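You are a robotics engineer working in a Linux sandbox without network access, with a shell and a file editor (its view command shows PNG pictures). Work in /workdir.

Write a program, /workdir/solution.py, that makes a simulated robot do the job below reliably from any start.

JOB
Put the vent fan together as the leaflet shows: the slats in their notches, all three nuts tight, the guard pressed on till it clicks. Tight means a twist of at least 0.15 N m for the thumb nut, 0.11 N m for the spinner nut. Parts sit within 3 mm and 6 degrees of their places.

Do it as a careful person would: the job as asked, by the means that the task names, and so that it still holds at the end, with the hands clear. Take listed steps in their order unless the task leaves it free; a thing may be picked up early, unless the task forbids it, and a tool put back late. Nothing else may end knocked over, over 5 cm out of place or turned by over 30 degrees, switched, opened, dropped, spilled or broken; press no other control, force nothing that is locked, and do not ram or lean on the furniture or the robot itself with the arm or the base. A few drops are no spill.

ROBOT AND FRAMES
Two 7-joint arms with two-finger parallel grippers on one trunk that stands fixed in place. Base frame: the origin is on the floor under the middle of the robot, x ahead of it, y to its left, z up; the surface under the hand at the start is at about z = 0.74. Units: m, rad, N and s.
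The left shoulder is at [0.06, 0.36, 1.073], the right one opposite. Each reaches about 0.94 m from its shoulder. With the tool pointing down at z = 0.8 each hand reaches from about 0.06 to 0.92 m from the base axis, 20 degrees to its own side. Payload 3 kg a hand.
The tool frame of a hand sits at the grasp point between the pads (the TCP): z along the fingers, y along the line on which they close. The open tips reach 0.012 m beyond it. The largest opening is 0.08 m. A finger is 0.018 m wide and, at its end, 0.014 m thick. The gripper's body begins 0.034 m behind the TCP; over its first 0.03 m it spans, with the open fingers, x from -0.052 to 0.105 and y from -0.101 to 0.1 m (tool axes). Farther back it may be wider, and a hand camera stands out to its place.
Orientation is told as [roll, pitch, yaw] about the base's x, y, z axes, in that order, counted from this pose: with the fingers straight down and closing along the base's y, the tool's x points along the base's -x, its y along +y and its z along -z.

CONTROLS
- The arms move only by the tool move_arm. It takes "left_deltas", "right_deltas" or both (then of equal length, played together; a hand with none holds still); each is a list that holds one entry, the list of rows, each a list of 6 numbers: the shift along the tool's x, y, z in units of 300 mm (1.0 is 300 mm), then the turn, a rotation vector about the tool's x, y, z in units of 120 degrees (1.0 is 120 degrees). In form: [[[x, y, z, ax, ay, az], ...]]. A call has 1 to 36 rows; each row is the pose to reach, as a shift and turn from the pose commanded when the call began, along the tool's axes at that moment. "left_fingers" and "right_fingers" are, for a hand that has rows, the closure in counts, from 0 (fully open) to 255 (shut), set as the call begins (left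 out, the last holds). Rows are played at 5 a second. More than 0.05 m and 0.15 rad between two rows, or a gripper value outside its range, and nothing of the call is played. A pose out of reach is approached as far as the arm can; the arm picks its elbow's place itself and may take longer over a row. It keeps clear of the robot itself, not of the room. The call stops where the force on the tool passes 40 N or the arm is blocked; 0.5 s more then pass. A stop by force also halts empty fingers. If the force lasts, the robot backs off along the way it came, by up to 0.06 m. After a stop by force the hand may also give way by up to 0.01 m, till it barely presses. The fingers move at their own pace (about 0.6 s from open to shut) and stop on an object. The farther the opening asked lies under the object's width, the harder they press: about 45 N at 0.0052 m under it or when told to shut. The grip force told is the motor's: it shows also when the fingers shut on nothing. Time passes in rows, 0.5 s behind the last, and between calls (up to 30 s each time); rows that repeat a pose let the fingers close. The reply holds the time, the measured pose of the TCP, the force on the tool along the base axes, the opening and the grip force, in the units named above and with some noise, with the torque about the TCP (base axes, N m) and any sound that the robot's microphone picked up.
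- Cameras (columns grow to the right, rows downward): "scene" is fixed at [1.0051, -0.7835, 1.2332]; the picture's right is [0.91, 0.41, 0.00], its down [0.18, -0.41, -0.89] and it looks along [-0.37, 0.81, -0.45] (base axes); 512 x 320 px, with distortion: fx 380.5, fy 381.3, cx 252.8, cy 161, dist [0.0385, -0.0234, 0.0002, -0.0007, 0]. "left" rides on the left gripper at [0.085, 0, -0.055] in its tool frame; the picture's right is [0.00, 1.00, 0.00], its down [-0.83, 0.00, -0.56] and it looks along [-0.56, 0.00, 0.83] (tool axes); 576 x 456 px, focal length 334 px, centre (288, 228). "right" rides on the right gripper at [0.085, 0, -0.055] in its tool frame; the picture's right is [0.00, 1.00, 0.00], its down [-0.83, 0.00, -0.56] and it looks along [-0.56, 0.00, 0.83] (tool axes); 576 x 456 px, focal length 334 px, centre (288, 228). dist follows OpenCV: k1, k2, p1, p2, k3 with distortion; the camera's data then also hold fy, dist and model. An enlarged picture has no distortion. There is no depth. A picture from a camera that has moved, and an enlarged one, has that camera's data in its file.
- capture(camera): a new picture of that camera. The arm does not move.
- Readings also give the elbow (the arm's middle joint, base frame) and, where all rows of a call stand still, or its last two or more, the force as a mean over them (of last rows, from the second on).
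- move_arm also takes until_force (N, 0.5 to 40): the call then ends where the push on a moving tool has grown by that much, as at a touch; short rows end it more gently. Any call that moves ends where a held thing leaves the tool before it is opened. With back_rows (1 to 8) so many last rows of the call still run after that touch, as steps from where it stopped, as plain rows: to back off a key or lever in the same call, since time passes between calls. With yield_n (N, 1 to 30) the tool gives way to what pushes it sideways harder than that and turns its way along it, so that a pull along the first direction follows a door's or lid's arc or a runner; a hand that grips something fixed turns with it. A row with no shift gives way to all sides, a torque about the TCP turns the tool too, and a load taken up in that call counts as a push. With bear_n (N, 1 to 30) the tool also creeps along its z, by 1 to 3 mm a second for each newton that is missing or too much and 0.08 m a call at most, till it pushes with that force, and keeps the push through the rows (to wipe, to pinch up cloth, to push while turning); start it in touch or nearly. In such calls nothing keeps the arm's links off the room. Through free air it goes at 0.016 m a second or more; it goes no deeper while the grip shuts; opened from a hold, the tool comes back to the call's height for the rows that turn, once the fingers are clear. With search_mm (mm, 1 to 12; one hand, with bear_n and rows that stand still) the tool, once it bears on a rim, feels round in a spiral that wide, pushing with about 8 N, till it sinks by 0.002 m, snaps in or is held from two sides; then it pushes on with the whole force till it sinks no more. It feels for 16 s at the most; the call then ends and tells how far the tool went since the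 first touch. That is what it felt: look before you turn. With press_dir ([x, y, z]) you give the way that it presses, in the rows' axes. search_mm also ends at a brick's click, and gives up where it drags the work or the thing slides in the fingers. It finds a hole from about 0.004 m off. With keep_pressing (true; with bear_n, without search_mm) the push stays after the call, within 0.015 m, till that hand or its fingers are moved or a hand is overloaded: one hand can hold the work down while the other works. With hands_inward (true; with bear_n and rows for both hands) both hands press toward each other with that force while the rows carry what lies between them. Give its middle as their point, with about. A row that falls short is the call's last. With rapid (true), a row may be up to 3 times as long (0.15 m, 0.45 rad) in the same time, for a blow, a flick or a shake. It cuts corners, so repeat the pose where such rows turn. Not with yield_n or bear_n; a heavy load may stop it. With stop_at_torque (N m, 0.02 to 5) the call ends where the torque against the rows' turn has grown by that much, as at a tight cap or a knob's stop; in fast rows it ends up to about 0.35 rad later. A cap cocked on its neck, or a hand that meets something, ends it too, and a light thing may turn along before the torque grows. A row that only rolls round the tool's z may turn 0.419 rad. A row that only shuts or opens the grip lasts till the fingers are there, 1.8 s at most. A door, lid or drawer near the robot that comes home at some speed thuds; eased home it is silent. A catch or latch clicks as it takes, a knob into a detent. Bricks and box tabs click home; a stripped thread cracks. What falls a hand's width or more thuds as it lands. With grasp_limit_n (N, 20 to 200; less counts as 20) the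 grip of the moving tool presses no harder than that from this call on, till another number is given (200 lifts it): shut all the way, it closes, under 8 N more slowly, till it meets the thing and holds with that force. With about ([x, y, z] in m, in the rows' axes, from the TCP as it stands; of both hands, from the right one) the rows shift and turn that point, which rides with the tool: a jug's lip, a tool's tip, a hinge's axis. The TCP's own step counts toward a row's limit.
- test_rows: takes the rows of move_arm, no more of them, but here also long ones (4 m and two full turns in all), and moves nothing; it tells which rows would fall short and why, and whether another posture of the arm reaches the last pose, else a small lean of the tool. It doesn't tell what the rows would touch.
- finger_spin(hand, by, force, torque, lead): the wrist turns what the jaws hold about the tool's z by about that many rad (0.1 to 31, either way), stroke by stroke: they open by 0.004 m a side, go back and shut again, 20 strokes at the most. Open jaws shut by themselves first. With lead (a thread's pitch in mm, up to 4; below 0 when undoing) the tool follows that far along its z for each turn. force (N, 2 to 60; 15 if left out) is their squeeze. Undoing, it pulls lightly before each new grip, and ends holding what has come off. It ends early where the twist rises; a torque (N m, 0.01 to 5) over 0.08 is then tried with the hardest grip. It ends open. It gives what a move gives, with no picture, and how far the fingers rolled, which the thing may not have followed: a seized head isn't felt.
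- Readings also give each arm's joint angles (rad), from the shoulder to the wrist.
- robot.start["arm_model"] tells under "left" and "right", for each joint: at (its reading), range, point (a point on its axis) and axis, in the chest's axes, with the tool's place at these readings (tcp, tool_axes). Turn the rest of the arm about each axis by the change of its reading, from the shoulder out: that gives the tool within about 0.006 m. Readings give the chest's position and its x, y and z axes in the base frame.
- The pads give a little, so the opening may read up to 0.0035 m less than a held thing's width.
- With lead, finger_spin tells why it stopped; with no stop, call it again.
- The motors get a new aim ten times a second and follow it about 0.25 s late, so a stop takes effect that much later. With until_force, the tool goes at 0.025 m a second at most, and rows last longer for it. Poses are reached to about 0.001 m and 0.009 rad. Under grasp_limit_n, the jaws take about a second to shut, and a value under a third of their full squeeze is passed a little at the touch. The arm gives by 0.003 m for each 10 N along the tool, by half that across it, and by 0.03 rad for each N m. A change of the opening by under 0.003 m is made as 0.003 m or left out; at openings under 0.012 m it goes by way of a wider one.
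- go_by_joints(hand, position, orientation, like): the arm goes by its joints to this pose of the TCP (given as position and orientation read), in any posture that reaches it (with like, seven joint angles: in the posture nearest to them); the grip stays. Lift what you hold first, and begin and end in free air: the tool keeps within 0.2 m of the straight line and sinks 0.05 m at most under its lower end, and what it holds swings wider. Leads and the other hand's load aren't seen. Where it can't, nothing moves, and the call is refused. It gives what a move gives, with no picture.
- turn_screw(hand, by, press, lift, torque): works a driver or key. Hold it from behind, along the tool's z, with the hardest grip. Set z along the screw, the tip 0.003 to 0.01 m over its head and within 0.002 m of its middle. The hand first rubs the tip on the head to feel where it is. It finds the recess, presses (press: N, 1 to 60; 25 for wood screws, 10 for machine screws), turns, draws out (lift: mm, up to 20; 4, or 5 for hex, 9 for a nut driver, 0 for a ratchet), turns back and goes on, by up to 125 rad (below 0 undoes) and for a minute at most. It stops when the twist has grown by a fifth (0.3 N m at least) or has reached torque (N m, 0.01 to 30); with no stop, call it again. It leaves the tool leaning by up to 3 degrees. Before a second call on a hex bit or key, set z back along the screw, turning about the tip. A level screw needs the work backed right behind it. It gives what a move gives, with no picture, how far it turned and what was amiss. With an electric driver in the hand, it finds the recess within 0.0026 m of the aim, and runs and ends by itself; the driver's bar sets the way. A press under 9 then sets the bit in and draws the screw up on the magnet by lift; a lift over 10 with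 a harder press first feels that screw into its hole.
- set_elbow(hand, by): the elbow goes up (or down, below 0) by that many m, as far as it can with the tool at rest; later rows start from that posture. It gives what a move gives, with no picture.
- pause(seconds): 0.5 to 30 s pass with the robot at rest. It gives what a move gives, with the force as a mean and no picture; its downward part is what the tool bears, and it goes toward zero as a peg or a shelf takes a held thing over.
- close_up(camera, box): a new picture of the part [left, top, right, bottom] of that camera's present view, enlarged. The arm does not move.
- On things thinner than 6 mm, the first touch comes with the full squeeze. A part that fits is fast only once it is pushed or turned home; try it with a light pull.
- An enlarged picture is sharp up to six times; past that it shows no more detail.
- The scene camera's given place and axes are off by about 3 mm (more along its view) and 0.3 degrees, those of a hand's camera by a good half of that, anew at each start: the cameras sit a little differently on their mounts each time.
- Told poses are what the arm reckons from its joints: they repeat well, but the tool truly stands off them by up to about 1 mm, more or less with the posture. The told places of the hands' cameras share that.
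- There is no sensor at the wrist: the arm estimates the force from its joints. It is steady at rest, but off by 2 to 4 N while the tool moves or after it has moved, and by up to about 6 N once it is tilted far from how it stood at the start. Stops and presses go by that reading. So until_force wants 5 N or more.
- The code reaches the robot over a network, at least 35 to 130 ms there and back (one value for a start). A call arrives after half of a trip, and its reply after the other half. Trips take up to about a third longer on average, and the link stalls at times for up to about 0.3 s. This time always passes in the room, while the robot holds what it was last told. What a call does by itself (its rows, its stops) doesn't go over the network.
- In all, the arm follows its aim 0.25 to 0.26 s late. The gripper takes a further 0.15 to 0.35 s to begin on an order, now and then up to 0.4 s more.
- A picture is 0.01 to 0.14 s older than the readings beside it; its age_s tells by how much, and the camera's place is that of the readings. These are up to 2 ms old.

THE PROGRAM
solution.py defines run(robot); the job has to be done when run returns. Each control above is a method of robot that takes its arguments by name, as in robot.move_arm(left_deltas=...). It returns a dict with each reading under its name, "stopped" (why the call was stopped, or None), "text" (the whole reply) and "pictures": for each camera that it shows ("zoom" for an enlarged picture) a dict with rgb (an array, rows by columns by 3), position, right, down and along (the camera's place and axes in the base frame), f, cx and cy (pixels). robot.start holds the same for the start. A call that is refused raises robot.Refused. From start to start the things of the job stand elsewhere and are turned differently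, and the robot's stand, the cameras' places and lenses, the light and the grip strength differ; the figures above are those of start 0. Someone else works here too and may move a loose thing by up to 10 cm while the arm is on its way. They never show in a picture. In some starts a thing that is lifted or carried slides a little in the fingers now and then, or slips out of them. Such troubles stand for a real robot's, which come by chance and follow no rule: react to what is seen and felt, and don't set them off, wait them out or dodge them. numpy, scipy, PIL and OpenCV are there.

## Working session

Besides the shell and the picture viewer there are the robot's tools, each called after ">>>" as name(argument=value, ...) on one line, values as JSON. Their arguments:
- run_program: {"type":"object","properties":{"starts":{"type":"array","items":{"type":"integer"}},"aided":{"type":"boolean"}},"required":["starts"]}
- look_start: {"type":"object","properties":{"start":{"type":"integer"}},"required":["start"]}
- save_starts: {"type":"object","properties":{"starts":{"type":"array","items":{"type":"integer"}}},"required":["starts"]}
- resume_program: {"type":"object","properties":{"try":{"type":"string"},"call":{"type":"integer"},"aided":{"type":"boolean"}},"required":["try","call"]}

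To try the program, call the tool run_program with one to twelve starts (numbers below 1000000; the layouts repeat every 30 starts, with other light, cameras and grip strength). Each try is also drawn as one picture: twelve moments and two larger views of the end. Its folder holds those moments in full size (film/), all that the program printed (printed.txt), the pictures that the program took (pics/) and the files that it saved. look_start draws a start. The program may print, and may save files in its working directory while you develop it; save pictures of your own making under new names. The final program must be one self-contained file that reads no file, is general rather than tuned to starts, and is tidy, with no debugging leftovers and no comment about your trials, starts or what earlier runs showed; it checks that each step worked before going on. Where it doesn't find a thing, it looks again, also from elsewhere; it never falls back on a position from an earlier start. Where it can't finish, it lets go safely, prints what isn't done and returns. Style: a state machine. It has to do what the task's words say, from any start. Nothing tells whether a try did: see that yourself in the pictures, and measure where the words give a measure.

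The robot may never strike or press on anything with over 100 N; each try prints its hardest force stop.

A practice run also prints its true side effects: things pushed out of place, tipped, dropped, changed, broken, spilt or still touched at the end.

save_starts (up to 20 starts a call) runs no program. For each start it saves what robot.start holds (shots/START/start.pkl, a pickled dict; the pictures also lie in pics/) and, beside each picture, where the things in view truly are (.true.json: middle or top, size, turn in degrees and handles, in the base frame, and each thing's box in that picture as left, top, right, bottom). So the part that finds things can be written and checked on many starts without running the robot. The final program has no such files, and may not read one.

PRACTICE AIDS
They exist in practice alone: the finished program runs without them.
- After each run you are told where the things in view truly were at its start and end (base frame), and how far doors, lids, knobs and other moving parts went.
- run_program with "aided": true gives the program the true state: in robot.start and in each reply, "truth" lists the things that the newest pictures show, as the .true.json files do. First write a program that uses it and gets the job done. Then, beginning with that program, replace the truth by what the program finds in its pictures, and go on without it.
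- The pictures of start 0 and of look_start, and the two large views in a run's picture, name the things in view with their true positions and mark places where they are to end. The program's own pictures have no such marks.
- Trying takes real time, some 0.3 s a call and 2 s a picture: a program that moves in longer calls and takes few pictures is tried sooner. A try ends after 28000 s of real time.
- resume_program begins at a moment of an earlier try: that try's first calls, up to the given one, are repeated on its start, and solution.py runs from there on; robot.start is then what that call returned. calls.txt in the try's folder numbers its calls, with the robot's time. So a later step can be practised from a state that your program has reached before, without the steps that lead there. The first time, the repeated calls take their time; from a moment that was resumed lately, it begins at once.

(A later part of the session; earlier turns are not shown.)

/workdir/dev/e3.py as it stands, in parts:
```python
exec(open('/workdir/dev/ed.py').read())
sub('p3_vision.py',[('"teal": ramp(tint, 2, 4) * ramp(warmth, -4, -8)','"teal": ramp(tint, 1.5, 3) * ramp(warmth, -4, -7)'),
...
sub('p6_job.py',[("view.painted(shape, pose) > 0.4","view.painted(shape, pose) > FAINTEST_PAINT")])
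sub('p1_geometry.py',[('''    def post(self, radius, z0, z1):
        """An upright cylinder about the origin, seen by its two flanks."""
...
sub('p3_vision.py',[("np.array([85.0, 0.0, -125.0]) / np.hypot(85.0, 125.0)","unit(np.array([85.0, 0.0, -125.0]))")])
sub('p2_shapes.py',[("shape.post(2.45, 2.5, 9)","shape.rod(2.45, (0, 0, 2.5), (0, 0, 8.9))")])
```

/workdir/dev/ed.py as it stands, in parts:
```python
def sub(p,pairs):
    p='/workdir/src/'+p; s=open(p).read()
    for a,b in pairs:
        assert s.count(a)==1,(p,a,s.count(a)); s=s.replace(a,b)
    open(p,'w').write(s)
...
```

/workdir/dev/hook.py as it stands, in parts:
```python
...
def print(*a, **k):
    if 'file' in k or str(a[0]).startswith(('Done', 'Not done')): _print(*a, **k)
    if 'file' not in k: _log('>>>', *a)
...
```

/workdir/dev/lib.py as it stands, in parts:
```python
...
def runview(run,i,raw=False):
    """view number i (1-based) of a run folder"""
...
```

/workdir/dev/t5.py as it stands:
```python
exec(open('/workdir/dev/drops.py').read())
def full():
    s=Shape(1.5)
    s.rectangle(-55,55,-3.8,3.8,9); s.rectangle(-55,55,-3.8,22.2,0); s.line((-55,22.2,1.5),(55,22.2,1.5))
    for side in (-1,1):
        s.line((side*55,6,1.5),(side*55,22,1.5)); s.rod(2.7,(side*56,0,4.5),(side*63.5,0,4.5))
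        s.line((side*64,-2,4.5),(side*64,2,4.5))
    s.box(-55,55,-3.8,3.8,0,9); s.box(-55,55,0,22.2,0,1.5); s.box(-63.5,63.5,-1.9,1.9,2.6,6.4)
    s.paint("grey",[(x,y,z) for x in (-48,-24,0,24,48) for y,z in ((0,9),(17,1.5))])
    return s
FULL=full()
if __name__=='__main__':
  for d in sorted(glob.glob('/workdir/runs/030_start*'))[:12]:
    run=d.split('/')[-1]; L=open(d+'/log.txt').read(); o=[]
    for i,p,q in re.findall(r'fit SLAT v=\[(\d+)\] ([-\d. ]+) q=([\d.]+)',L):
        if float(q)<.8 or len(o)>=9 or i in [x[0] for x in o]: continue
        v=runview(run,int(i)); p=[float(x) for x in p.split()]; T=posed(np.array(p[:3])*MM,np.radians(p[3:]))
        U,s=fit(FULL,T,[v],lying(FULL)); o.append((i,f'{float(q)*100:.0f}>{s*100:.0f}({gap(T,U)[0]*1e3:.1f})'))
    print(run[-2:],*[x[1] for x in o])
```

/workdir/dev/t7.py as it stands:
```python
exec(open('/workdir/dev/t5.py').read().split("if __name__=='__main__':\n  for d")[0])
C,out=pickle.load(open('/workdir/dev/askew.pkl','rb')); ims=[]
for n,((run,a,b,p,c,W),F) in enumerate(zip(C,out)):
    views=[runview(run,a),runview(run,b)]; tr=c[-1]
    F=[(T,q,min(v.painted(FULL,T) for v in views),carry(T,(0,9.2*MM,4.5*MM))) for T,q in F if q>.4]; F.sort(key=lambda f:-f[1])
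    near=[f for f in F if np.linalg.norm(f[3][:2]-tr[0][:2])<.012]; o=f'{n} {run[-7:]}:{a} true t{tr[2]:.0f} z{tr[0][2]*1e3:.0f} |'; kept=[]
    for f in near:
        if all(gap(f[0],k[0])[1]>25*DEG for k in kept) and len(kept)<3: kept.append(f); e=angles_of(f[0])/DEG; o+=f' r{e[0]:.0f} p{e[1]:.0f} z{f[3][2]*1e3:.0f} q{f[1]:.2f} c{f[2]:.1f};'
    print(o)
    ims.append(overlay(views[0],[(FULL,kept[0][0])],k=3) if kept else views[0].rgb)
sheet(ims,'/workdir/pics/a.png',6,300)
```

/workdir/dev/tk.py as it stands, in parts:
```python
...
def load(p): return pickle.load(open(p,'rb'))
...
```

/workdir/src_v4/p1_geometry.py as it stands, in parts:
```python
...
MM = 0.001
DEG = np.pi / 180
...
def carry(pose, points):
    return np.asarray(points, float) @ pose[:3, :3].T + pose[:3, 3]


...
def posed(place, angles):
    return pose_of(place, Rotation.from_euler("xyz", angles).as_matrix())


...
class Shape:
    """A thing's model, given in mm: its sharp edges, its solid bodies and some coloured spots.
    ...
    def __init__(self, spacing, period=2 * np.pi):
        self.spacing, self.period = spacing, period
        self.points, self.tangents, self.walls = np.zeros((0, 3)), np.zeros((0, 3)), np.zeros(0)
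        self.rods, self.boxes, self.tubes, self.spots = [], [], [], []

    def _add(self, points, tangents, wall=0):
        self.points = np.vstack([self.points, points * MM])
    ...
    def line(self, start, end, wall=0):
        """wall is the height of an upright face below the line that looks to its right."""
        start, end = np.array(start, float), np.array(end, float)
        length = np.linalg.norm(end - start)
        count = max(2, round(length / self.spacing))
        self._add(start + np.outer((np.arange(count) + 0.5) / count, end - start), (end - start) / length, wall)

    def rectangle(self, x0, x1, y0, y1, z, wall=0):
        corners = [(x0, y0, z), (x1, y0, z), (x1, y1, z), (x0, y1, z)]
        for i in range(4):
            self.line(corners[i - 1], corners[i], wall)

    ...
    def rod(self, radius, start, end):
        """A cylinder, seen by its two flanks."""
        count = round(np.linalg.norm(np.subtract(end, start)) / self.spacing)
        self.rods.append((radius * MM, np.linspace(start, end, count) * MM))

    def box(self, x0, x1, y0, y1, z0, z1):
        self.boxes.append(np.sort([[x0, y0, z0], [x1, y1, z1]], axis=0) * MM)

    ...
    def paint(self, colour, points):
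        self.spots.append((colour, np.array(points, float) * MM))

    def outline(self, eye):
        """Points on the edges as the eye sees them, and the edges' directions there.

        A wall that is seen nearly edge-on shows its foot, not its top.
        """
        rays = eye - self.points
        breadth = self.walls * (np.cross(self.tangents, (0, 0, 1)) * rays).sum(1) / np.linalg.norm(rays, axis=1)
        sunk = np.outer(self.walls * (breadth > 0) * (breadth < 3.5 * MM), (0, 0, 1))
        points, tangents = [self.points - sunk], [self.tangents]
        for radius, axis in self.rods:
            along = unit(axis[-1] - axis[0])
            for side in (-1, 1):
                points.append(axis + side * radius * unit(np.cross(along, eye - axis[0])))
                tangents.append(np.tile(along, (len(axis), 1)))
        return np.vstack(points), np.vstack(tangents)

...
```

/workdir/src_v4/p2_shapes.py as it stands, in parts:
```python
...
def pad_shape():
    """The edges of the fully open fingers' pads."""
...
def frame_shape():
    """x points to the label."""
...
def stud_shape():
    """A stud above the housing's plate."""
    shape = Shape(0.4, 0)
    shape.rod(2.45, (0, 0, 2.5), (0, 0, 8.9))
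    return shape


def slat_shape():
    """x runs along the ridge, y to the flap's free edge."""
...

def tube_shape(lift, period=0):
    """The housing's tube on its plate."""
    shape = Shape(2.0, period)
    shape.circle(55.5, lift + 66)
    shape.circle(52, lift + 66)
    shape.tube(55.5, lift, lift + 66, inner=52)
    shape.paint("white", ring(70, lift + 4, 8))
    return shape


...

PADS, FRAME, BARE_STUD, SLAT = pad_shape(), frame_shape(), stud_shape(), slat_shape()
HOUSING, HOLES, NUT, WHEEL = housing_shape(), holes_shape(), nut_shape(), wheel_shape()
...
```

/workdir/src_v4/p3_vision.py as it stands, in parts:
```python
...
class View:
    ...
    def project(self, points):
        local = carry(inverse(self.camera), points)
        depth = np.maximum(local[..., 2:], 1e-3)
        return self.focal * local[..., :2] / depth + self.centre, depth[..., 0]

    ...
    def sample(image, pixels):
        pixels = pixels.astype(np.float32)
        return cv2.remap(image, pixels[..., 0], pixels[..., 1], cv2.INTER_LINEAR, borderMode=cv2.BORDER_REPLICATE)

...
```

>>> run_program(starts=[15,16,17,18,19,20,21,71])

```text
start 15: the program ran to its end; ended at 1125 s after 758 calls; force stops 0; side effects: none; picture: runs/036_start15/film.png
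truly, at the start (base frame, m): louvre frame middle [0.567, 0.039, 0.755], turned 94.0 degrees; louvre slat middle [0.668, 0.208, 0.749], turned -178.0 degrees; louvre slat middle [0.667, 0.263, 0.749], turned -178.0 degrees; louvre slat middle [0.665, 0.318, 0.749], turned -178.0 degrees; louvre slat middle [0.664, 0.373, 0.749], turned -178.0 degrees; motor housing middle [0.537, -0.255, 0.78], turned 88.0 degrees; fan wheel middle [0.516, 0.354, 0.755], turned 92.0 degrees; thumb nut middle [0.667, -0.334, 0.752], turned 88.0 degrees; thumb nut middle [0.669, -0.264, 0.752], turned 88.0 degrees; spinner nut middle [0.672, -0.189, 0.753], turned 88.0 degrees; finger guard middle [0.52, 0.226, 0.765], turned 92.0 degrees; fan leaflet middle [0.315, 0.014, 0.873], turned 88.0 degrees; slat tray middle [0.598, 0.289, 0.747], turned 92.0 degrees; fan housing tray middle [0.585, -0.256, 0.747], turned 88.0 degrees
truly, at the end (base frame, m): louvre frame middle [0.551, 0.011, 0.755], turned -154.0 degrees; louvre slat middle [0.532, 0.048, 0.751], turned -154.0 degrees; louvre slat middle [0.544, 0.023, 0.751], turned -154.0 degrees; louvre slat middle [0.556, -0.002, 0.751], turned -154.0 degrees; louvre slat middle [0.569, -0.028, 0.751], turned -154.0 degrees; motor housing middle [0.552, 0.012, 0.792], turned -154.0 degrees; fan wheel middle [0.551, 0.013, 0.807], turned 74.0 degrees; thumb nut middle [0.52, -0.077, 0.768], turned 80.0 degrees; thumb nut middle [0.582, 0.099, 0.768], turned -100.0 degrees; spinner nut middle [0.552, 0.012, 0.827], turned 149.0 degrees; finger guard middle [0.552, 0.012, 0.835], turned 92.0 degrees; slat tray middle [0.598, 0.289, 0.747], turned 92.0 degrees; fan housing tray middle [0.585, -0.256, 0.747], turned 88.0 degrees
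Done.

start 16: the program ran to its end; ended at 1016 s after 722 calls; force stops 0; side effects: none; picture: runs/036_start16/film.png
truly, at the start (base frame, m): louvre frame middle [0.641, -0.066, 0.755], turned 95.0 degrees; louvre slat middle [0.718, 0.094, 0.749], turned 179.0 degrees; louvre slat middle [0.719, 0.149, 0.749], turned 179.0 degrees; louvre slat middle [0.721, 0.204, 0.749], turned 179.0 degrees; louvre slat middle [0.722, 0.259, 0.749], turned 179.0 degrees; motor housing middle [0.592, -0.345, 0.78], turned 90.0 degrees; fan wheel middle [0.574, 0.248, 0.755], turned 89.0 degrees; thumb nut middle [0.725, -0.42, 0.752], turned 90.0 degrees; thumb nut middle [0.725, -0.35, 0.752], turned 90.0 degrees; spinner nut middle [0.725, -0.275, 0.753], turned 90.0 degrees; finger guard middle [0.571, 0.12, 0.765], turned 89.0 degrees; slat tray middle [0.652, 0.178, 0.747], turned 89.0 degrees; fan housing tray middle [0.64, -0.345, 0.747], turned 90.0 degrees; fan leaflet middle [0.374, -0.092, 0.873], turned 91.0 degrees
truly, at the end (base frame, m): louvre frame middle [0.61, -0.086, 0.755], turned -147.0 degrees; louvre slat middle [0.587, -0.051, 0.751], turned -147.0 degrees; louvre slat middle [0.602, -0.075, 0.751], turned -147.0 degrees; louvre slat middle [0.618, -0.099, 0.751], turned -147.0 degrees; louvre slat middle [0.633, -0.123, 0.751], turned -147.0 degrees; motor housing middle [0.611, -0.085, 0.792], turned -147.0 degrees; fan wheel middle [0.61, -0.085, 0.807], turned 77.0 degrees; thumb nut middle [0.59, -0.177, 0.768], turned 88.0 degrees; thumb nut middle [0.63, 0.005, 0.768], turned -92.0 degrees; spinner nut middle [0.611, -0.085, 0.827], turned 158.0 degrees; finger guard middle [0.611, -0.085, 0.835], turned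 89.0 degrees; fan housing tray middle [0.64, -0.345, 0.747], turned 90.0 degrees; slat tray middle [0.652, 0.178, 0.747], turned 89.0 degrees; fan leaflet middle [0.374, -0.092, 0.873], turned 91.0 degrees
Done.

start 17: the program ran to its end; ended at 1059 s after 761 calls; force stops 1, the hardest at 40 N; side effects: none; picture: runs/036_start17/film.png
truly, at the start (base frame, m): louvre frame middle [0.61, -0.08, 0.755], turned 90.0 degrees; louvre slat middle [0.658, 0.102, 0.749], turned 180.0 degrees; louvre slat middle [0.658, 0.157, 0.749], turned 180.0 degrees; louvre slat middle [0.658, 0.212, 0.749], turned 180.0 degrees; louvre slat middle [0.658, 0.267, 0.749], turned 180.0 degrees; motor housing middle [0.537, -0.35, 0.78], turned 92.0 degrees; fan wheel middle [0.51, 0.253, 0.755], turned 90.0 degrees; thumb nut middle [0.672, -0.421, 0.752], turned 92.0 degrees; thumb nut middle [0.67, -0.351, 0.752], turned 92.0 degrees; spinner nut middle [0.668, -0.276, 0.753], turned 92.0 degrees; finger guard middle [0.51, 0.125, 0.765], turned 90.0 degrees; slat tray middle [0.59, 0.185, 0.747], turned 90.0 degrees; fan housing tray middle [0.585, -0.349, 0.747], turned 92.0 degrees; fan leaflet middle [0.32, -0.08, 0.873], turned 90.0 degrees
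truly, at the end (base frame, m): louvre frame middle [0.553, -0.082, 0.755], turned -141.0 degrees; louvre slat middle [0.527, -0.049, 0.751], turned -142.0 degrees; louvre slat middle [0.544, -0.071, 0.751], turned -141.0 degrees; louvre slat middle [0.561, -0.093, 0.751], turned -142.0 degrees; louvre slat middle [0.579, -0.115, 0.751], turned -142.0 degrees; motor housing middle [0.553, -0.081, 0.792], turned -142.0 degrees; fan wheel middle [0.553, -0.081, 0.807], turned 85.0 degrees; thumb nut middle [0.542, -0.174, 0.768], turned 102.0 degrees; thumb nut middle [0.563, 0.011, 0.768], turned -85.0 degrees; spinner nut middle [0.553, -0.081, 0.827], turned 176.0 degrees; finger guard middle [0.553, -0.081, 0.835], turned 90.0 degrees; fan housing tray middle [0.585, -0.349, 0.747], turned 92.0 degrees; slat tray middle [0.59, 0.185, 0.747], turned 90.0 degrees; fan leaflet middle [0.32, -0.08, 0.873], turned 90.0 degrees
Done.

start 18: the program ran to its end; ended at 1076 s after 753 calls; force stops 0; side effects: none; picture: runs/036_start18/film.png
truly, at the start (base frame, m): louvre frame middle [0.687, -0.021, 0.755], turned 95.0 degrees; louvre slat middle [0.765, 0.142, 0.749], turned 176.0 degrees; louvre slat middle [0.768, 0.197, 0.749], turned 176.0 degrees; louvre slat middle [0.772, 0.252, 0.749], turned 176.0 degrees; louvre slat middle [0.776, 0.306, 0.749], turned 176.0 degrees; motor housing middle [0.638, -0.311, 0.78], turned 91.0 degrees; fan wheel middle [0.627, 0.302, 0.755], turned 86.0 degrees; thumb nut middle [0.773, -0.384, 0.752], turned 91.0 degrees; thumb nut middle [0.771, -0.314, 0.752], turned 91.0 degrees; spinner nut middle [0.77, -0.239, 0.753], turned 91.0 degrees; finger guard middle [0.619, 0.175, 0.765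], turned 86.0 degrees; fan housing tray middle [0.686, -0.31, 0.747], turned 91.0 degrees; fan leaflet middle [0.425, -0.061, 0.873], turned 91.0 degrees; slat tray middle [0.703, 0.229, 0.747], turned 86.0 degrees
truly, at the end (base frame, m): louvre frame middle [0.661, -0.044, 0.755], turned -142.0 degrees; louvre slat middle [0.635, -0.012, 0.751], turned -142.0 degrees; louvre slat middle [0.652, -0.034, 0.751], turned -142.0 degrees; louvre slat middle [0.669, -0.056, 0.751], turned -142.0 degrees; louvre slat middle [0.687, -0.078, 0.751], turned -142.0 degrees; motor housing middle [0.662, -0.045, 0.792], turned -142.0 degrees; fan wheel middle [0.662, -0.044, 0.807], turned 81.0 degrees; thumb nut middle [0.649, -0.137, 0.768], turned 93.0 degrees; thumb nut middle [0.672, 0.048, 0.768], turned -87.0 degrees; spinner nut middle [0.662, -0.045, 0.827], turned 166.0 degrees; finger guard middle [0.662, -0.045, 0.835], turned 86.0 degrees; fan housing tray middle [0.686, -0.31, 0.747], turned 91.0 degrees; slat tray middle [0.703, 0.229, 0.747], turned 86.0 degrees; fan leaflet middle [0.425, -0.061, 0.873], turned 91.0 degrees
Done.

start 19: the program ran to its end; ended at 1052 s after 749 calls; force stops 0; side effects: none; picture: runs/036_start19/film.png
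truly, at the start (base frame, m): louvre frame middle [0.735, 0.1, 0.755], turned 85.0 degrees; louvre slat middle [0.815, 0.254, 0.749], turned 179.0 degrees; louvre slat middle [0.816, 0.309, 0.749], turned 179.0 degrees; louvre slat middle [0.816, 0.364, 0.749], turned 179.0 degrees; louvre slat middle [0.817, 0.419, 0.749], turned 179.0 degrees; motor housing middle [0.686, -0.202, 0.78], turned 92.0 degrees; fan wheel middle [0.669, 0.407, 0.755], turned 89.0 degrees; thumb nut middle [0.821, -0.272, 0.752], turned 92.0 degrees; thumb nut middle [0.819, -0.202, 0.752], turned 92.0 degrees; spinner nut middle [0.816, -0.127, 0.753], turned 92.0 degrees; finger guard middle [0.667, 0.279, 0.765], turned 89.0 degrees; fan leaflet middle [0.461, 0.085, 0.873], turned 91.0 degrees; fan housing tray middle [0.734, -0.2, 0.747], turned 92.0 degrees; slat tray middle [0.748, 0.338, 0.747], turned 89.0 degrees
truly, at the end (base frame, m): louvre frame middle [0.702, 0.08, 0.755], turned -157.0 degrees; louvre slat middle [0.685, 0.118, 0.751], turned -157.0 degrees; louvre slat middle [0.696, 0.091, 0.751], turned -157.0 degrees; louvre slat middle [0.707, 0.066, 0.751], turned -157.0 degrees; louvre slat middle [0.717, 0.04, 0.751], turned -157.0 degrees; motor housing middle [0.702, 0.08, 0.792], turned -157.0 degrees; fan wheel middle [0.702, 0.08, 0.807], turned 69.0 degrees; thumb nut middle [0.667, -0.007, 0.768], turned 79.0 degrees; thumb nut middle [0.737, 0.166, 0.768], turned -102.0 degrees; spinner nut middle [0.702, 0.08, 0.827], turned 155.0 degrees; finger guard middle [0.702, 0.08, 0.835], turned 89.0 degrees; slat tray middle [0.748, 0.338, 0.747], turned 89.0 degrees; fan housing tray middle [0.734, -0.2, 0.747], turned 92.0 degrees; fan leaflet middle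 [0.462, 0.086, 0.873], turned 91.0 degrees
Done.

start 20: the program ran to its end; ended at 1033 s after 745 calls; force stops 0; side effects: none; picture: runs/036_start20/film.png
truly, at the start (base frame, m): louvre frame middle [0.637, -0.078, 0.755], turned 87.0 degrees; louvre slat middle [0.777, 0.109, 0.749], turned -178.0 degrees; louvre slat middle [0.775, 0.164, 0.749], turned -178.0 degrees; louvre slat middle [0.772, 0.219, 0.749], turned -178.0 degrees; louvre slat middle [0.77, 0.274, 0.749], turned -178.0 degrees; motor housing middle [0.634, -0.351, 0.78], turned 90.0 degrees; fan wheel middle [0.623, 0.253, 0.755], turned 92.0 degrees; thumb nut middle [0.768, -0.425, 0.752], turned 90.0 degrees; thumb nut middle [0.767, -0.355, 0.752], turned 90.0 degrees; spinner nut middle [0.767, -0.28, 0.753], turned 90.0 degrees; finger guard middle [0.628, 0.125, 0.765], turned 92.0 degrees; fan housing tray middle [0.682, -0.351, 0.747], turned 90.0 degrees; fan leaflet middle [0.414, -0.061, 0.873], turned 92.0 degrees; slat tray middle [0.706, 0.189, 0.747], turned 92.0 degrees
truly, at the end (base frame, m): louvre frame middle [0.648, -0.083, 0.755], turned -142.0 degrees; louvre slat middle [0.621, -0.051, 0.751], turned -142.0 degrees; louvre slat middle [0.639, -0.072, 0.751], turned -142.0 degrees; louvre slat middle [0.656, -0.094, 0.751], turned -142.0 degrees; louvre slat middle [0.674, -0.117, 0.751], turned -142.0 degrees; motor housing middle [0.648, -0.082, 0.792], turned -142.0 degrees; fan wheel middle [0.648, -0.082, 0.807], turned 86.0 degrees; thumb nut middle [0.637, -0.175, 0.768], turned 93.0 degrees; thumb nut middle [0.658, 0.01, 0.768], turned -86.0 degrees; spinner nut middle [0.648, -0.082, 0.827], turned 165.0 degrees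; finger guard middle [0.648, -0.082, 0.835], turned 92.0 degrees; fan housing tray middle [0.682, -0.351, 0.747], turned 90.0 degrees; slat tray middle [0.706, 0.189, 0.747], turned 92.0 degrees; fan leaflet middle [0.414, -0.061, 0.873], turned 92.0 degrees
Done.

start 21: the program ran to its end; ended at 1025 s after 702 calls; force stops 0; side effects: none; picture: runs/036_start21/film.png
truly, at the start (base frame, m): louvre frame middle [0.57, -0.063, 0.755], turned 99.0 degrees; louvre slat middle [0.672, 0.113, 0.749], turned -176.0 degrees; louvre slat middle [0.668, 0.168, 0.749], turned -176.0 degrees; louvre slat middle [0.664, 0.223, 0.749], turned -176.0 degrees; louvre slat middle [0.661, 0.277, 0.749], turned -176.0 degrees; motor housing middle [0.542, -0.345, 0.78], turned 90.0 degrees; fan wheel middle [0.514, 0.253, 0.755], turned 94.0 degrees; thumb nut middle [0.675, -0.42, 0.752], turned 90.0 degrees; thumb nut middle [0.675, -0.35, 0.752], turned 90.0 degrees; spinner nut middle [0.675, -0.275, 0.753], turned 90.0 degrees; finger guard middle [0.523, 0.125, 0.765], turned 94.0 degrees; fan leaflet middle [0.321, -0.039, 0.873], turned 89.0 degrees; fan housing tray middle [0.59, -0.345, 0.747], turned 90.0 degrees; slat tray middle [0.598, 0.191, 0.747], turned 94.0 degrees
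truly, at the end (base frame, m): louvre frame middle [0.554, -0.089, 0.755], turned -146.0 degrees; louvre slat middle [0.53, -0.055, 0.751], turned -146.0 degrees; louvre slat middle [0.546, -0.078, 0.751], turned -146.0 degrees; louvre slat middle [0.562, -0.102, 0.751], turned -146.0 degrees; louvre slat middle [0.577, -0.125, 0.751], turned -146.0 degrees; motor housing middle [0.554, -0.088, 0.792], turned -147.0 degrees; fan wheel middle [0.554, -0.088, 0.807], turned 79.0 degrees; thumb nut middle [0.536, -0.18, 0.768], turned 94.0 degrees; thumb nut middle [0.572, 0.003, 0.768], turned -92.0 degrees; spinner nut middle [0.554, -0.088, 0.827], turned 159.0 degrees; finger guard middle [0.554, -0.088, 0.835], turned 94.0 degrees; fan housing tray middle [0.59, -0.345, 0.747], turned 90.0 degrees; slat tray middle [0.598, 0.191, 0.747], turned 94.0 degrees; fan leaflet middle [0.321, -0.039, 0.873], turned 89.0 degrees
Done.

start 71: the program ran to its end; ended at 1056 s after 729 calls; force stops 0; side effects: none; picture: runs/036_start71/film.png
truly, at the start (base frame, m): louvre frame middle [0.691, 0.044, 0.755], turned 95.0 degrees; louvre slat middle [0.764, 0.204, 0.749], turned -178.0 degrees; louvre slat middle [0.763, 0.259, 0.749], turned -178.0 degrees; louvre slat middle [0.761, 0.314, 0.749], turned -178.0 degrees; louvre slat middle [0.759, 0.369, 0.749], turned -178.0 degrees; motor housing middle [0.642, -0.256, 0.78], turned 90.0 degrees; fan wheel middle [0.612, 0.35, 0.755], turned 92.0 degrees; thumb nut middle [0.775, -0.331, 0.752], turned 90.0 degrees; thumb nut middle [0.775, -0.261, 0.752], turned 90.0 degrees; spinner nut middle [0.775, -0.186, 0.753], turned 90.0 degrees; finger guard middle [0.616, 0.222, 0.765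], turned 92.0 degrees; fan housing tray middle [0.69, -0.256, 0.747], turned 90.0 degrees; fan leaflet middle [0.422, 0.002, 0.873], turned 89.0 degrees; slat tray middle [0.694, 0.284, 0.747], turned 92.0 degrees
truly, at the end (base frame, m): louvre frame middle [0.657, 0.009, 0.755], turned -149.0 degrees; louvre slat middle [0.635, 0.045, 0.751], turned -149.0 degrees; louvre slat middle [0.65, 0.021, 0.751], turned -149.0 degrees; louvre slat middle [0.664, -0.003, 0.751], turned -149.0 degrees; louvre slat middle [0.678, -0.027, 0.751], turned -149.0 degrees; motor housing middle [0.658, 0.01, 0.792], turned -149.0 degrees; fan wheel middle [0.658, 0.01, 0.807], turned 79.0 degrees; thumb nut middle [0.634, -0.081, 0.768], turned 86.0 degrees; thumb nut middle [0.68, 0.1, 0.768], turned -94.0 degrees; spinner nut middle [0.658, 0.01, 0.827], turned 158.0 degrees; finger guard middle [0.658, 0.01, 0.835], turned 92.0 degrees; slat tray middle [0.694, 0.284, 0.747], turned 92.0 degrees; fan housing tray middle [0.69, -0.256, 0.747], turned 90.0 degrees
Done.
```

```bash
cd /workdir && python dev/dig.py 036 | cut -c1-330; for d in runs/036_*; do echo -n "$d: "; awk '/twist/{a=b;b=c;c=$3} /^== (thumb_nut|wheel|guard)|^>>>/{if(c!=""){printf "[%s %s %s] ",a,b,c; a=b=c=""}}' $d/log.txt; grep -h -o "heard[^']*" $d/log.txt | sort | uniq -c | tr '\n' ';' | cut -c1-160; echo; done; grep -n -B4 -A3 "passed its limit" runs/036_start17/log.txt | cut -c1-230 | head -24
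```

```text
036_start15 slats: slat has moved | housing: housing has slid in fingers | Done.
036_start16 Done.
036_start17 Done.
036_start18 housing: housing has slid in fingers | Done.
036_start19 Done.
036_start20 slats: slat has moved | Done.
036_start21 Done.
036_start71 Done.
runs/036_start15: [0.20 0.17 0.25] [0.10 0.27 0.27] [0.12 0.22 0.18]       1 heard: snap;

runs/036_start16: [0.21 0.29 0.26] [0.26 0.12 0.31] [0.14 0.25 0.25]       1 heard: snap;

runs/036_start17: [0.17 0.32 0.30] [0.10 0.26 0.35] [0.15 0.14 0.17]       1 heard: snap;

runs/036_start18: [0.23 0.17 0.32] [0.10 0.16 0.23] [0.12 0.17 0.31]       1 heard: snap;

runs/036_start19: [0.21 0.20 0.25] [0.20 0.26 0.32] [0.10 0.21 0.27]       1 heard: snap;

runs/036_start20: [0.20 0.41 0.29] [0.43 0.19 0.23] [0.17 0.12 0.22]       1 heard: snap;

runs/036_start21: [0.19 0.22 0.38] [0.13 0.22 0.30] [0.10 0.18 0.29]       1 heard: snap;

runs/036_start71: [0.16 0.28 0.32] [0.20 0.23 0.34] [0.14 0.19 0.29]       1 heard: snap;

923-   fit WHEEL v=[68] 552.8 -79.2 831.4 0.6 -0.5 -0.1 q=0.33 moved=[-0.6 -0.4 -0.1]
924-   fit WHEEL v=[68] 553.3 -79.0 828.4 -0.2 -0.8 -0.1 q=0.39 moved=[-0.1 -0.2 -0. ]
925-   fit HOUSING v=[68] 553.3 -78.8 756.4 0.0 -0.0 133.0 q=0.88 moved=[-0.5  0.1  1.1]
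926-#613 move_a L t=824.5 n=3  p=[553.5, -78.6, 859.2] o=[0.1, -0.2, -0.1] F=[-2.3, 0.1, 0.3] Tz=-0.09 j=[0.487, 0.621, 0.265] w=1583 op=30.7 g=36.3 
927:#614 move_a L t=827.2 n=10 {'until_force': 7} p=[553.0, -79.1, 824.1] o=[0.1, -0.2, -0.1] F=[-0.2, -0.4, 1.3] Tz=-0.09 j=[0.503, 0.686, 0.248] w=1588 op=30.7 g=36.1 ['stopped in row 10 (left hand): the force on the tool passed
928-#615 move_a L t=828.0 n=1  p=[553.1, -79.0, 824.1] o=[0.1, -0.2, -0.1] F=[-0.1, -0.5, 0.7] Tz=-0.09 j=[0.501, 0.686, 0.248] w=1590 op=30.7 g=36.2 
929-#616 move_a L t=829.1 n=1 {'left_fingers': 134} p=[553.0, -79.0, 824.9] o=[0.1, -0.2, -0.1] F=[-0.2, -1.3, -0.2] Tz=-0.03 j=[0.501, 0.684, 0.248] w=1592 op=38.0 g=0.0 
930-== wheel
```

```bash
cd /workdir && python - <<'E'
import glob,re,numpy as np
free={60:[],180:[],8:[]}
for d in sorted(glob.glob('runs/036_*')):
    L=open(d+'/log.txt').read()
    for blk in re.split(r'\n== (?:thumb_nut|spinner|guard|wheel)',L):
        t=[(int(a),float(b)) for a,b in re.findall(r'twist (\d+) (-?[\d.]+)',blk)]
        if not t: continue
        for a,b in t[:-8]:
            if a in free: free[a].append(b)
        if d[-2:] in('15','17','20','21'): print(d[-2:],len(t),' '.join(f'{b*100:.0f}'+('' if a==8 else f'({a})') for a,b in t[-16:]))
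for k,v in free.items(): v=np.array(v); print(k,len(v),v.mean().round(3),v.std().round(3),v.max())
E
cat dev/twist.py | head -30; sed -n 927p runs/036_start17/log.txt | cut -c180-420
```

```text
15 48 -1(60) -1(60) 0(60) 0 0 -3 -2 -3 10 10 13 32 17 20 17 25
15 44 -1(60) -3(60) 0(60) 0(60) -2(60) 2(60) -2(60) -3 -1 -1 0 -4 1 10 27 27
15 22 0(180) -3(180) -2(180) -1(180) 3(180) 0(120) 2 2 -2 1 2 5 12 12 22 18
17 46 -1(60) -2(60) -1(60) 1(60) -5(60) 0 -1 -2 -3 -3 -1 3 15 17 32 30
17 53 -2 -3 -3 7 12 19 13 20 19 15 20 16 2 10 26(60) 35
17 24 -1(180) -3(180) -3(180) 2(120) 0 0 0 -1 6 9 15 18 15 15 14 17
20 46 -1(60) -2(60) -2(60) 6(60) -1(60) 0 -2 -3 -2 -2 7 0 19 20 41 29
20 47 -9(60) -1(60) -1(60) -2(60) -3 -3 -2 -2 0 7 10 16 18 43 19 23
20 24 -1(180) -1(180) -2(180) -9(120) -1 -1 1 -2 -4 8 11 13 14 17 12 22
21 44 -3(60) -3(60) -1(60) 2(60) 6(60) 2(60) -3(60) -4 -2 -2 -5 3 12 19 22 38
21 43 -2(60) -4(60) -2(60) -1(60) -1(60) -3(60) 2(60) -3(60) -3 1 -2 0 8 13 22 30
21 21 0(180) 0(180) -5(180) -4(180) 1(180) -1(180) -1(120) -1 4 -2 0 2 6 10 18 29
60 560 -0.01 0.038 0.14
180 88 -0.009 0.03 0.07
8 78 0.002 0.052 0.2
import re,sys,numpy as np
L=[l for l in open(f'/workdir/runs/{sys.argv[1]}/log.txt').read().split('\n') if l.startswith('== ') or (l.startswith('#') and ' R t=' in l)]
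state=None; out=[]
T=lambda l: float(re.search(r'Tz=(\S+)',l)[1]); G=lambda l: float(re.search(r' g=(\S+)',l)[1]); Y=lambda l: float(re.search(r'o=\[.*?, .*?, (.*?)\]',l)[1])
for a,b in zip(L,L[1:]):
    if a.startswith('== '):
        if a[3:]!='block':
            if out: print(state,' '.join(out)); out=[]
            state=a[3:]
        continue
    if state in('screw_nut','spinner') and b.startswith('#') and G(a)>10 and G(b)<5: out.append(f'{T(a)-T(b):.2f}/{Y(a)-Y(b):.1f}')
ow 10 (left hand): the force on the tool passed its limit at 40 N (the readings are from after the stop); the commanded pose is now the measured one']
```

```bash
cd /workdir && timeout 500 python dev/t7.py | cut -c1-170
```

```text
0 _start0:12 true t0 z751 | r166 p1 z752 q0.78 c1.0; r1 p-1 z752 q0.77 c1.0; r-5 p0 z761 q0.73 c0.5;
1 _start0:21 true t0 z745 | r2 p0 z743 q0.96 c1.0; r166 p1 z739 q0.86 c1.0; r-168 p-1 z738 q0.75 c1.0;
2 _start0:37 true t9 z755 | r3 p8 z756 q0.93 c1.0; r169 p9 z752 q0.85 c1.0; r-171 p-10 z751 q0.79 c1.0;
3 _start0:60 true t5 z756 | r1 p-4 z756 q0.85 c1.0; r-178 p-2 z756 q0.74 c1.0; r151 p-2 z757 q0.72 c1.0;
4 _start1:26 true t0 z749 | r1 p-0 z748 q0.92 c1.0; r-172 p-1 z745 q0.79 c1.0; r169 p-1 z745 q0.79 c1.0;
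5 _start1:35 true t0 z749 | r1 p1 z750 q0.91 c1.0; r166 p1 z748 q0.73 c1.0; r-49 p-15 z747 q0.62 c0.8;
6 start10:39 true t90 z769 |
7 start11:26 true t2 z760 |
8 start11:57 true t13 z758 | r5 p13 z759 q0.92 c1.0; r-173 p-13 z752 q0.74 c1.0; r171 p13 z753 q0.74 c1.0;
9 start11:85 true t0 z749 | r2 p1 z750 q0.91 c1.0; r168 p1 z746 q0.74 c1.0; r139 p1 z737 q0.72 c1.0;
10 start11:159 true t12 z756 | r13 p-5 z756 q0.96 c1.0; r170 p5 z750 q0.77 c1.0; r-169 p-2 z753 q0.62 c1.0;
11 start12:19 true t1 z760 | r1 p-1 z760 q0.97 c1.0; r166 p-1 z754 q0.85 c1.0; r129 p1 z749 q0.76 c1.0;
12 start12:28 true t0 z749 | r1 p0 z749 q0.97 c1.0; r168 p-1 z741 q0.79 c1.0; r168 p1 z746 q0.78 c1.0;
13 start12:37 true t5 z756 | r2 p4 z755 q0.90 c1.0; r9 p-4 z755 q0.73 c1.0; r-39 p4 z750 q0.68 c1.0;
14 start12:46 true t0 z749 | r2 p-0 z747 q0.97 c1.0; r169 p1 z744 q0.79 c1.0; r161 p-0 z738 q0.75 c1.0;
15 start12:55 true t171 z754 | r-171 p-6 z754 q0.96 c1.0; r157 p7 z754 q0.85 c1.0; r-16 p6 z763 q0.77 c1.0;
16 _start3:19 true t156 z752 |
17 _start3:82 true t0 z796 | r178 p1 z752 q0.80 c1.0; r1 p3 z753 q0.79 c0.9; r34 p-1 z757 q0.78 c0.5;
18 _start3:91 true t0 z749 | r2 p0 z747 q0.91 c1.0; r-173 p-1 z743 q0.85 c1.0; r170 p1 z744 q0.83 c1.0;
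19 _start3:100 true t0 z761 | r1 p0 z759 q0.95 c1.0; r167 p3 z755 q0.73 c1.0; r-180 p1 z754 q0.73 c1.0;
20 _start3:116 true t13 z757 |
21 _start5:12 true t14 z758 | r179 p9 z751 q0.88 c1.0; r13 p10 z755 q0.81 c1.0; r138 p-10 z746 q0.74 c1.0;
22 _start5:21 true t90 z753 | r93 p-0 z751 q0.88 c0.0; r-59 p-2 z758 q0.65 c0.0; r171 p-1 z745 q0.64 c1.0;
23 _start9:19 true t5 z754 | r0 p5 z755 q0.89 c1.0; r165 p4 z753 q0.79 c1.0; r176 p-2 z756 q0.67 c1.0;
24 _start9:28 true t78 z764 | r167 p-2 z773 q0.68 c1.0; r4 p-1 z777 q0.62 c0.3; r-169 p-1 z770 q0.61 c1.0;
25 _start9:85 true t9 z754 | r6 p9 z756 q0.93 c1.0; r171 p5 z752 q0.76 c1.0; r-174 p-9 z750 q0.72 c1.0;
26 start35:12 true t180 z745 | r179 p1 z747 q0.87 c1.0; r155 p1 z743 q0.77 c1.0; r-178 p-1 z748 q0.76 c1.0;
27 _start8:26 true t12 z758 | r5 p11 z759 q0.91 c0.8; r172 p11 z754 q0.88 c1.0; r-173 p-11 z754 q0.77 c1.0;
```

View /workdir/pics/a.png

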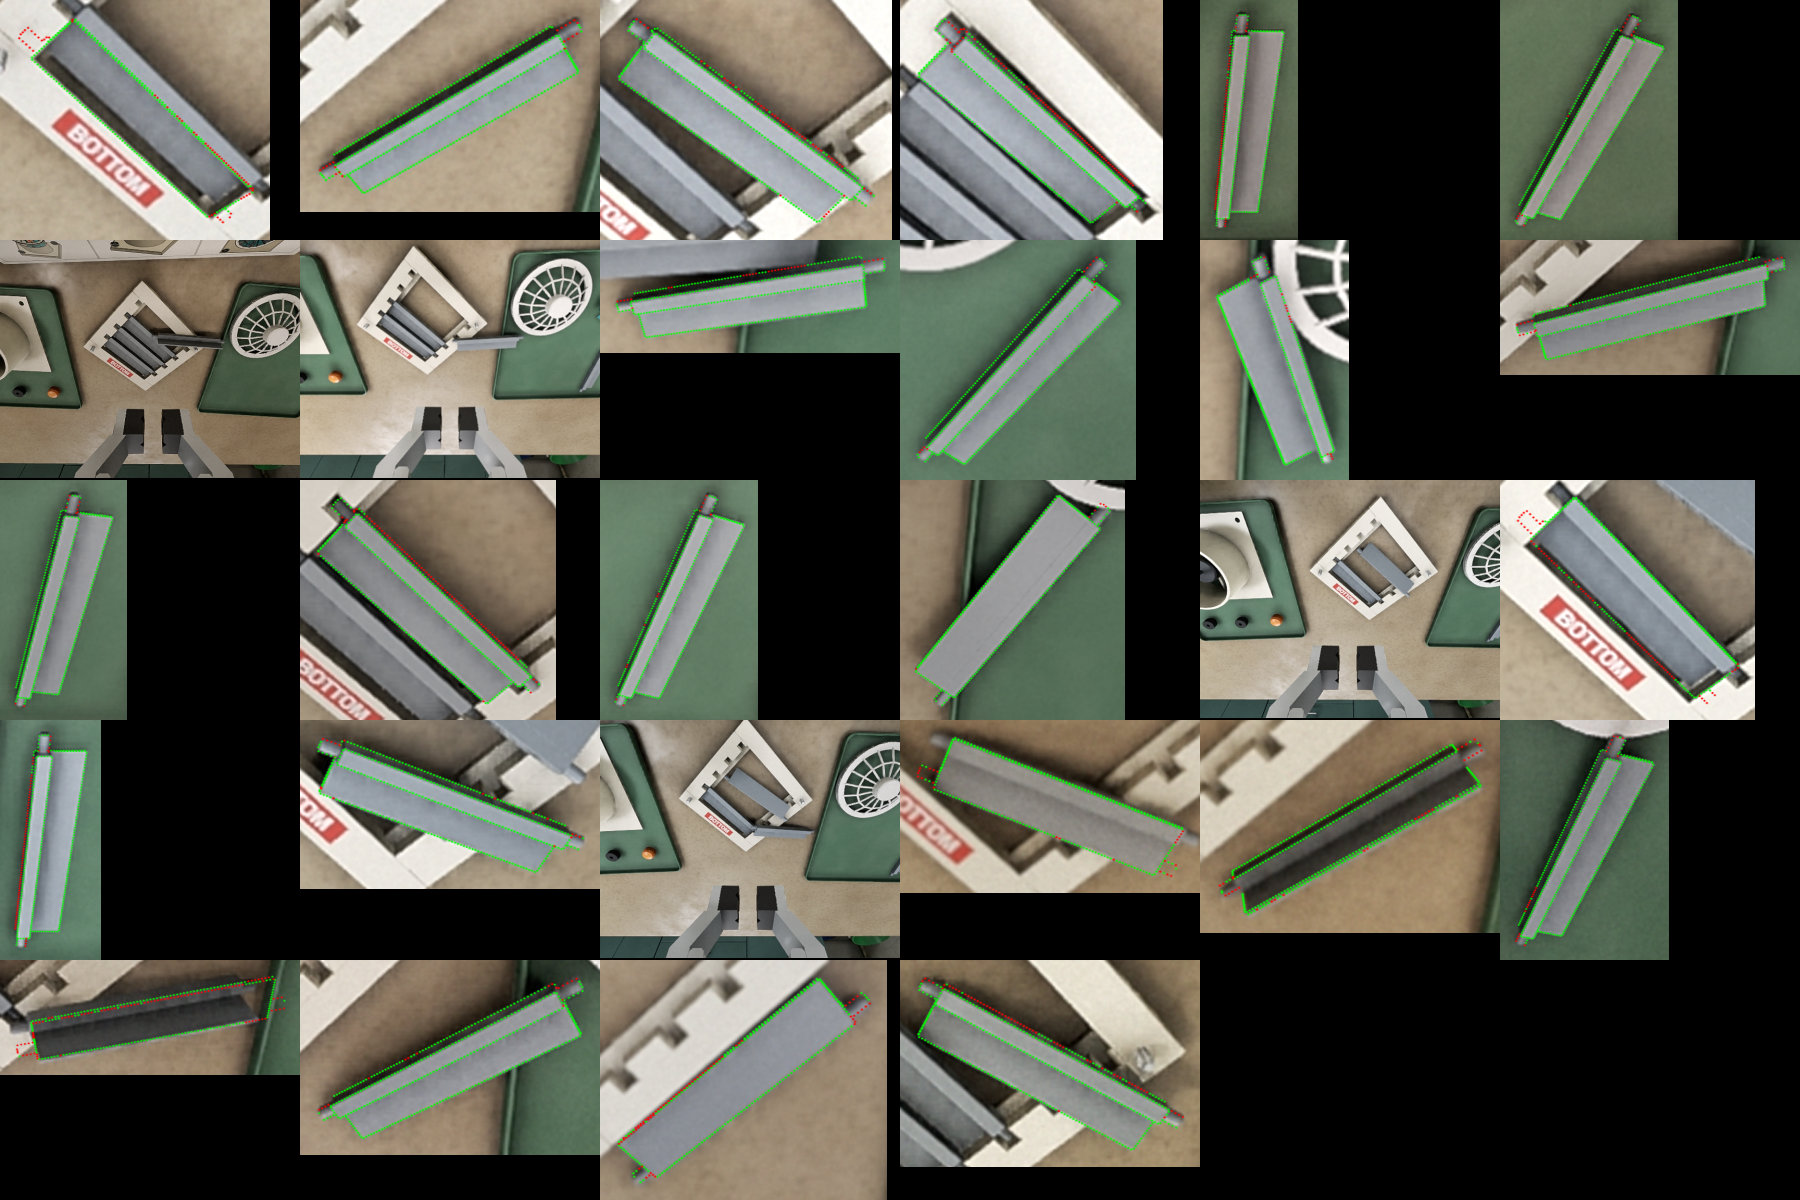

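```bash
cd /workdir && cat > /tmp/e.py <<'E'
exec(open('/workdir/dev/ed.py').read())
sub('p1_geometry.py',[
('''        self.rods, self.boxes, self.tubes, self.spots = [], [], [], []
''','''        self.rods, self.boxes, self.tubes, self.spots = [], [], [], []
        self.attitudes = [np.eye(4)]    # the ways in which it can lie on a floor
'''),
('''    def outline(self, eye):''','''    def middle(self, pose):
        return carry(pose, (self.points.min(0) + self.points.max(0)) / 2)

    def outline(self, eye):'''),
])
sub('p2_shapes.py',[
('''def tube_shape(lift''','''def stray_slat_shape():
    """With its underside and its pins, which tell which way up it lies."""
    shape = Shape(1.5)
    shape.rectangle(-55, 55, -3.8, 3.8, 9)
    shape.rectangle(-55, 55, -3.8, 22.2, 0)
    shape.line((-55, 22.2, 1.5), (55, 22.2, 1.5))
    shape.box(-55, 55, -3.8, 3.8, 0, 9)
    shape.box(-55, 55, 0, 22.2, 0, 1.5)
    shape.box(-63.5, 63.5, -1.9, 1.9, 2.6, 6.4)
    shape.spacing = 0.5
    for side in (-1, 1):
        shape.rod(2.7, (side * 56, 0, 4.5), (side * 63.5, 0, 4.5))
        shape.line((side * 64, -2, 4.5), (side * 64, 2, 4.5))
    shape.spacing = 1.5
    shape.paint("slate", [(x, y, 4.5) for x in (-48, -24, 0, 24, 48) for y in (0, 12)])
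    shape.attitudes += [posed((0, 0, z * MM), (roll * DEG, 0, 0)) for z, roll in ((4, 90), (9, 175))]
    return shape


def tube_shape(lift'''),
('''PADS, FRAME, BARE_STUD, SLAT = pad_shape(), frame_shape(), stud_shape(), slat_shape()''',
 '''PADS, FRAME, BARE_STUD = pad_shape(), frame_shape(), stud_shape()
SLAT, STRAY_SLAT = slat_shape(), stray_slat_shape()'''),
])
E
python /tmp/e.py; cat > dev/t8.py <<'E'
exec(open('/workdir/dev/drops.py').read())
C,out=pickle.load(open('/workdir/dev/askew.pkl','rb'))
def stats(v,P):
    c=v.sample(cv2.GaussianBlur(np.float32(v.rgb*v.bal),(0,0),.7),v.project(P)[0][None])[0]; l=c.mean(1)+10
    return np.c_[l,(c[:,0]-c[:,2])/l/.03,(c[:,1]-(c[:,0]+c[:,2])/2)/l/.03]
for n in (1,3,8,13,15,22,26,27):
    run,a,b,p,c,W=C[n]; T=max([f for f in out[n] if np.linalg.norm(carry(f[0],(0,.0092,.0045))[:2]-c[-1][0][:2])<.012],key=lambda f:f[1])[0]
    v=runview(run,a); P=carry(T,MM*np.array([(-60,0,4.5),(60,0,4.5),(0,0,4.5),(0,12,1),(30,16,1),(0,-25,0),(0,45,0)]))
    print(n,' | '.join(f'{l:.0f} {w:.1f} {t:.1f}' for l,w,t in stats(v,P)))
E
python dev/t8.py
```

```text
1 139 -0.5 -0.5 | 154 0.4 -0.8 | 166 -0.9 -0.5 | 174 -1.6 -0.5 | 174 -1.5 -0.5 | 167 9.7 0.3 | 177 9.2 0.4
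3 115 -1.1 -0.4 | 179 -1.0 -0.4 | 194 -1.2 -0.4 | 182 -1.5 -0.5 | 194 -1.2 -0.4 | 258 2.1 -0.2 | 129 -1.3 -0.5
8 167 -1.0 -0.3 | 150 -0.3 -0.3 | 178 -0.7 -0.1 | 177 -1.3 -0.2 | 177 -1.2 -0.1 | 182 -0.7 -0.3 | 99 -1.4 7.6
13 154 -1.0 0.1 | 99 -0.3 0.0 | 170 -0.8 0.1 | 156 -1.2 0.1 | 149 -1.1 0.0 | 132 10.3 0.7 | 134 -1.1 0.2
15 118 -1.1 -0.1 | 143 -0.6 0.1 | 168 -0.5 0.1 | 165 -0.6 0.2 | 159 -0.5 0.1 | 106 -1.0 7.7 | 131 9.8 0.8
22 92 2.1 -0.5 | 79 3.5 -1.0 | 103 -1.3 -1.1 | 54 1.9 -0.9 | 59 2.3 -0.1 | 103 10.6 -0.5 | 150 9.6 -0.1
26 111 -1.0 -1.1 | 115 -0.5 -1.2 | 158 -1.4 -1.1 | 159 -1.2 -1.1 | 151 -1.6 -1.0 | 150 10.3 -0.4 | 100 6.3 -0.7
27 149 -0.9 -0.6 | 142 -0.3 -0.3 | 170 -1.1 -0.7 | 155 -0.8 -0.7 | 161 -0.6 -0.7 | 239 2.4 -0.3 | 142 -1.0 -0.7
```

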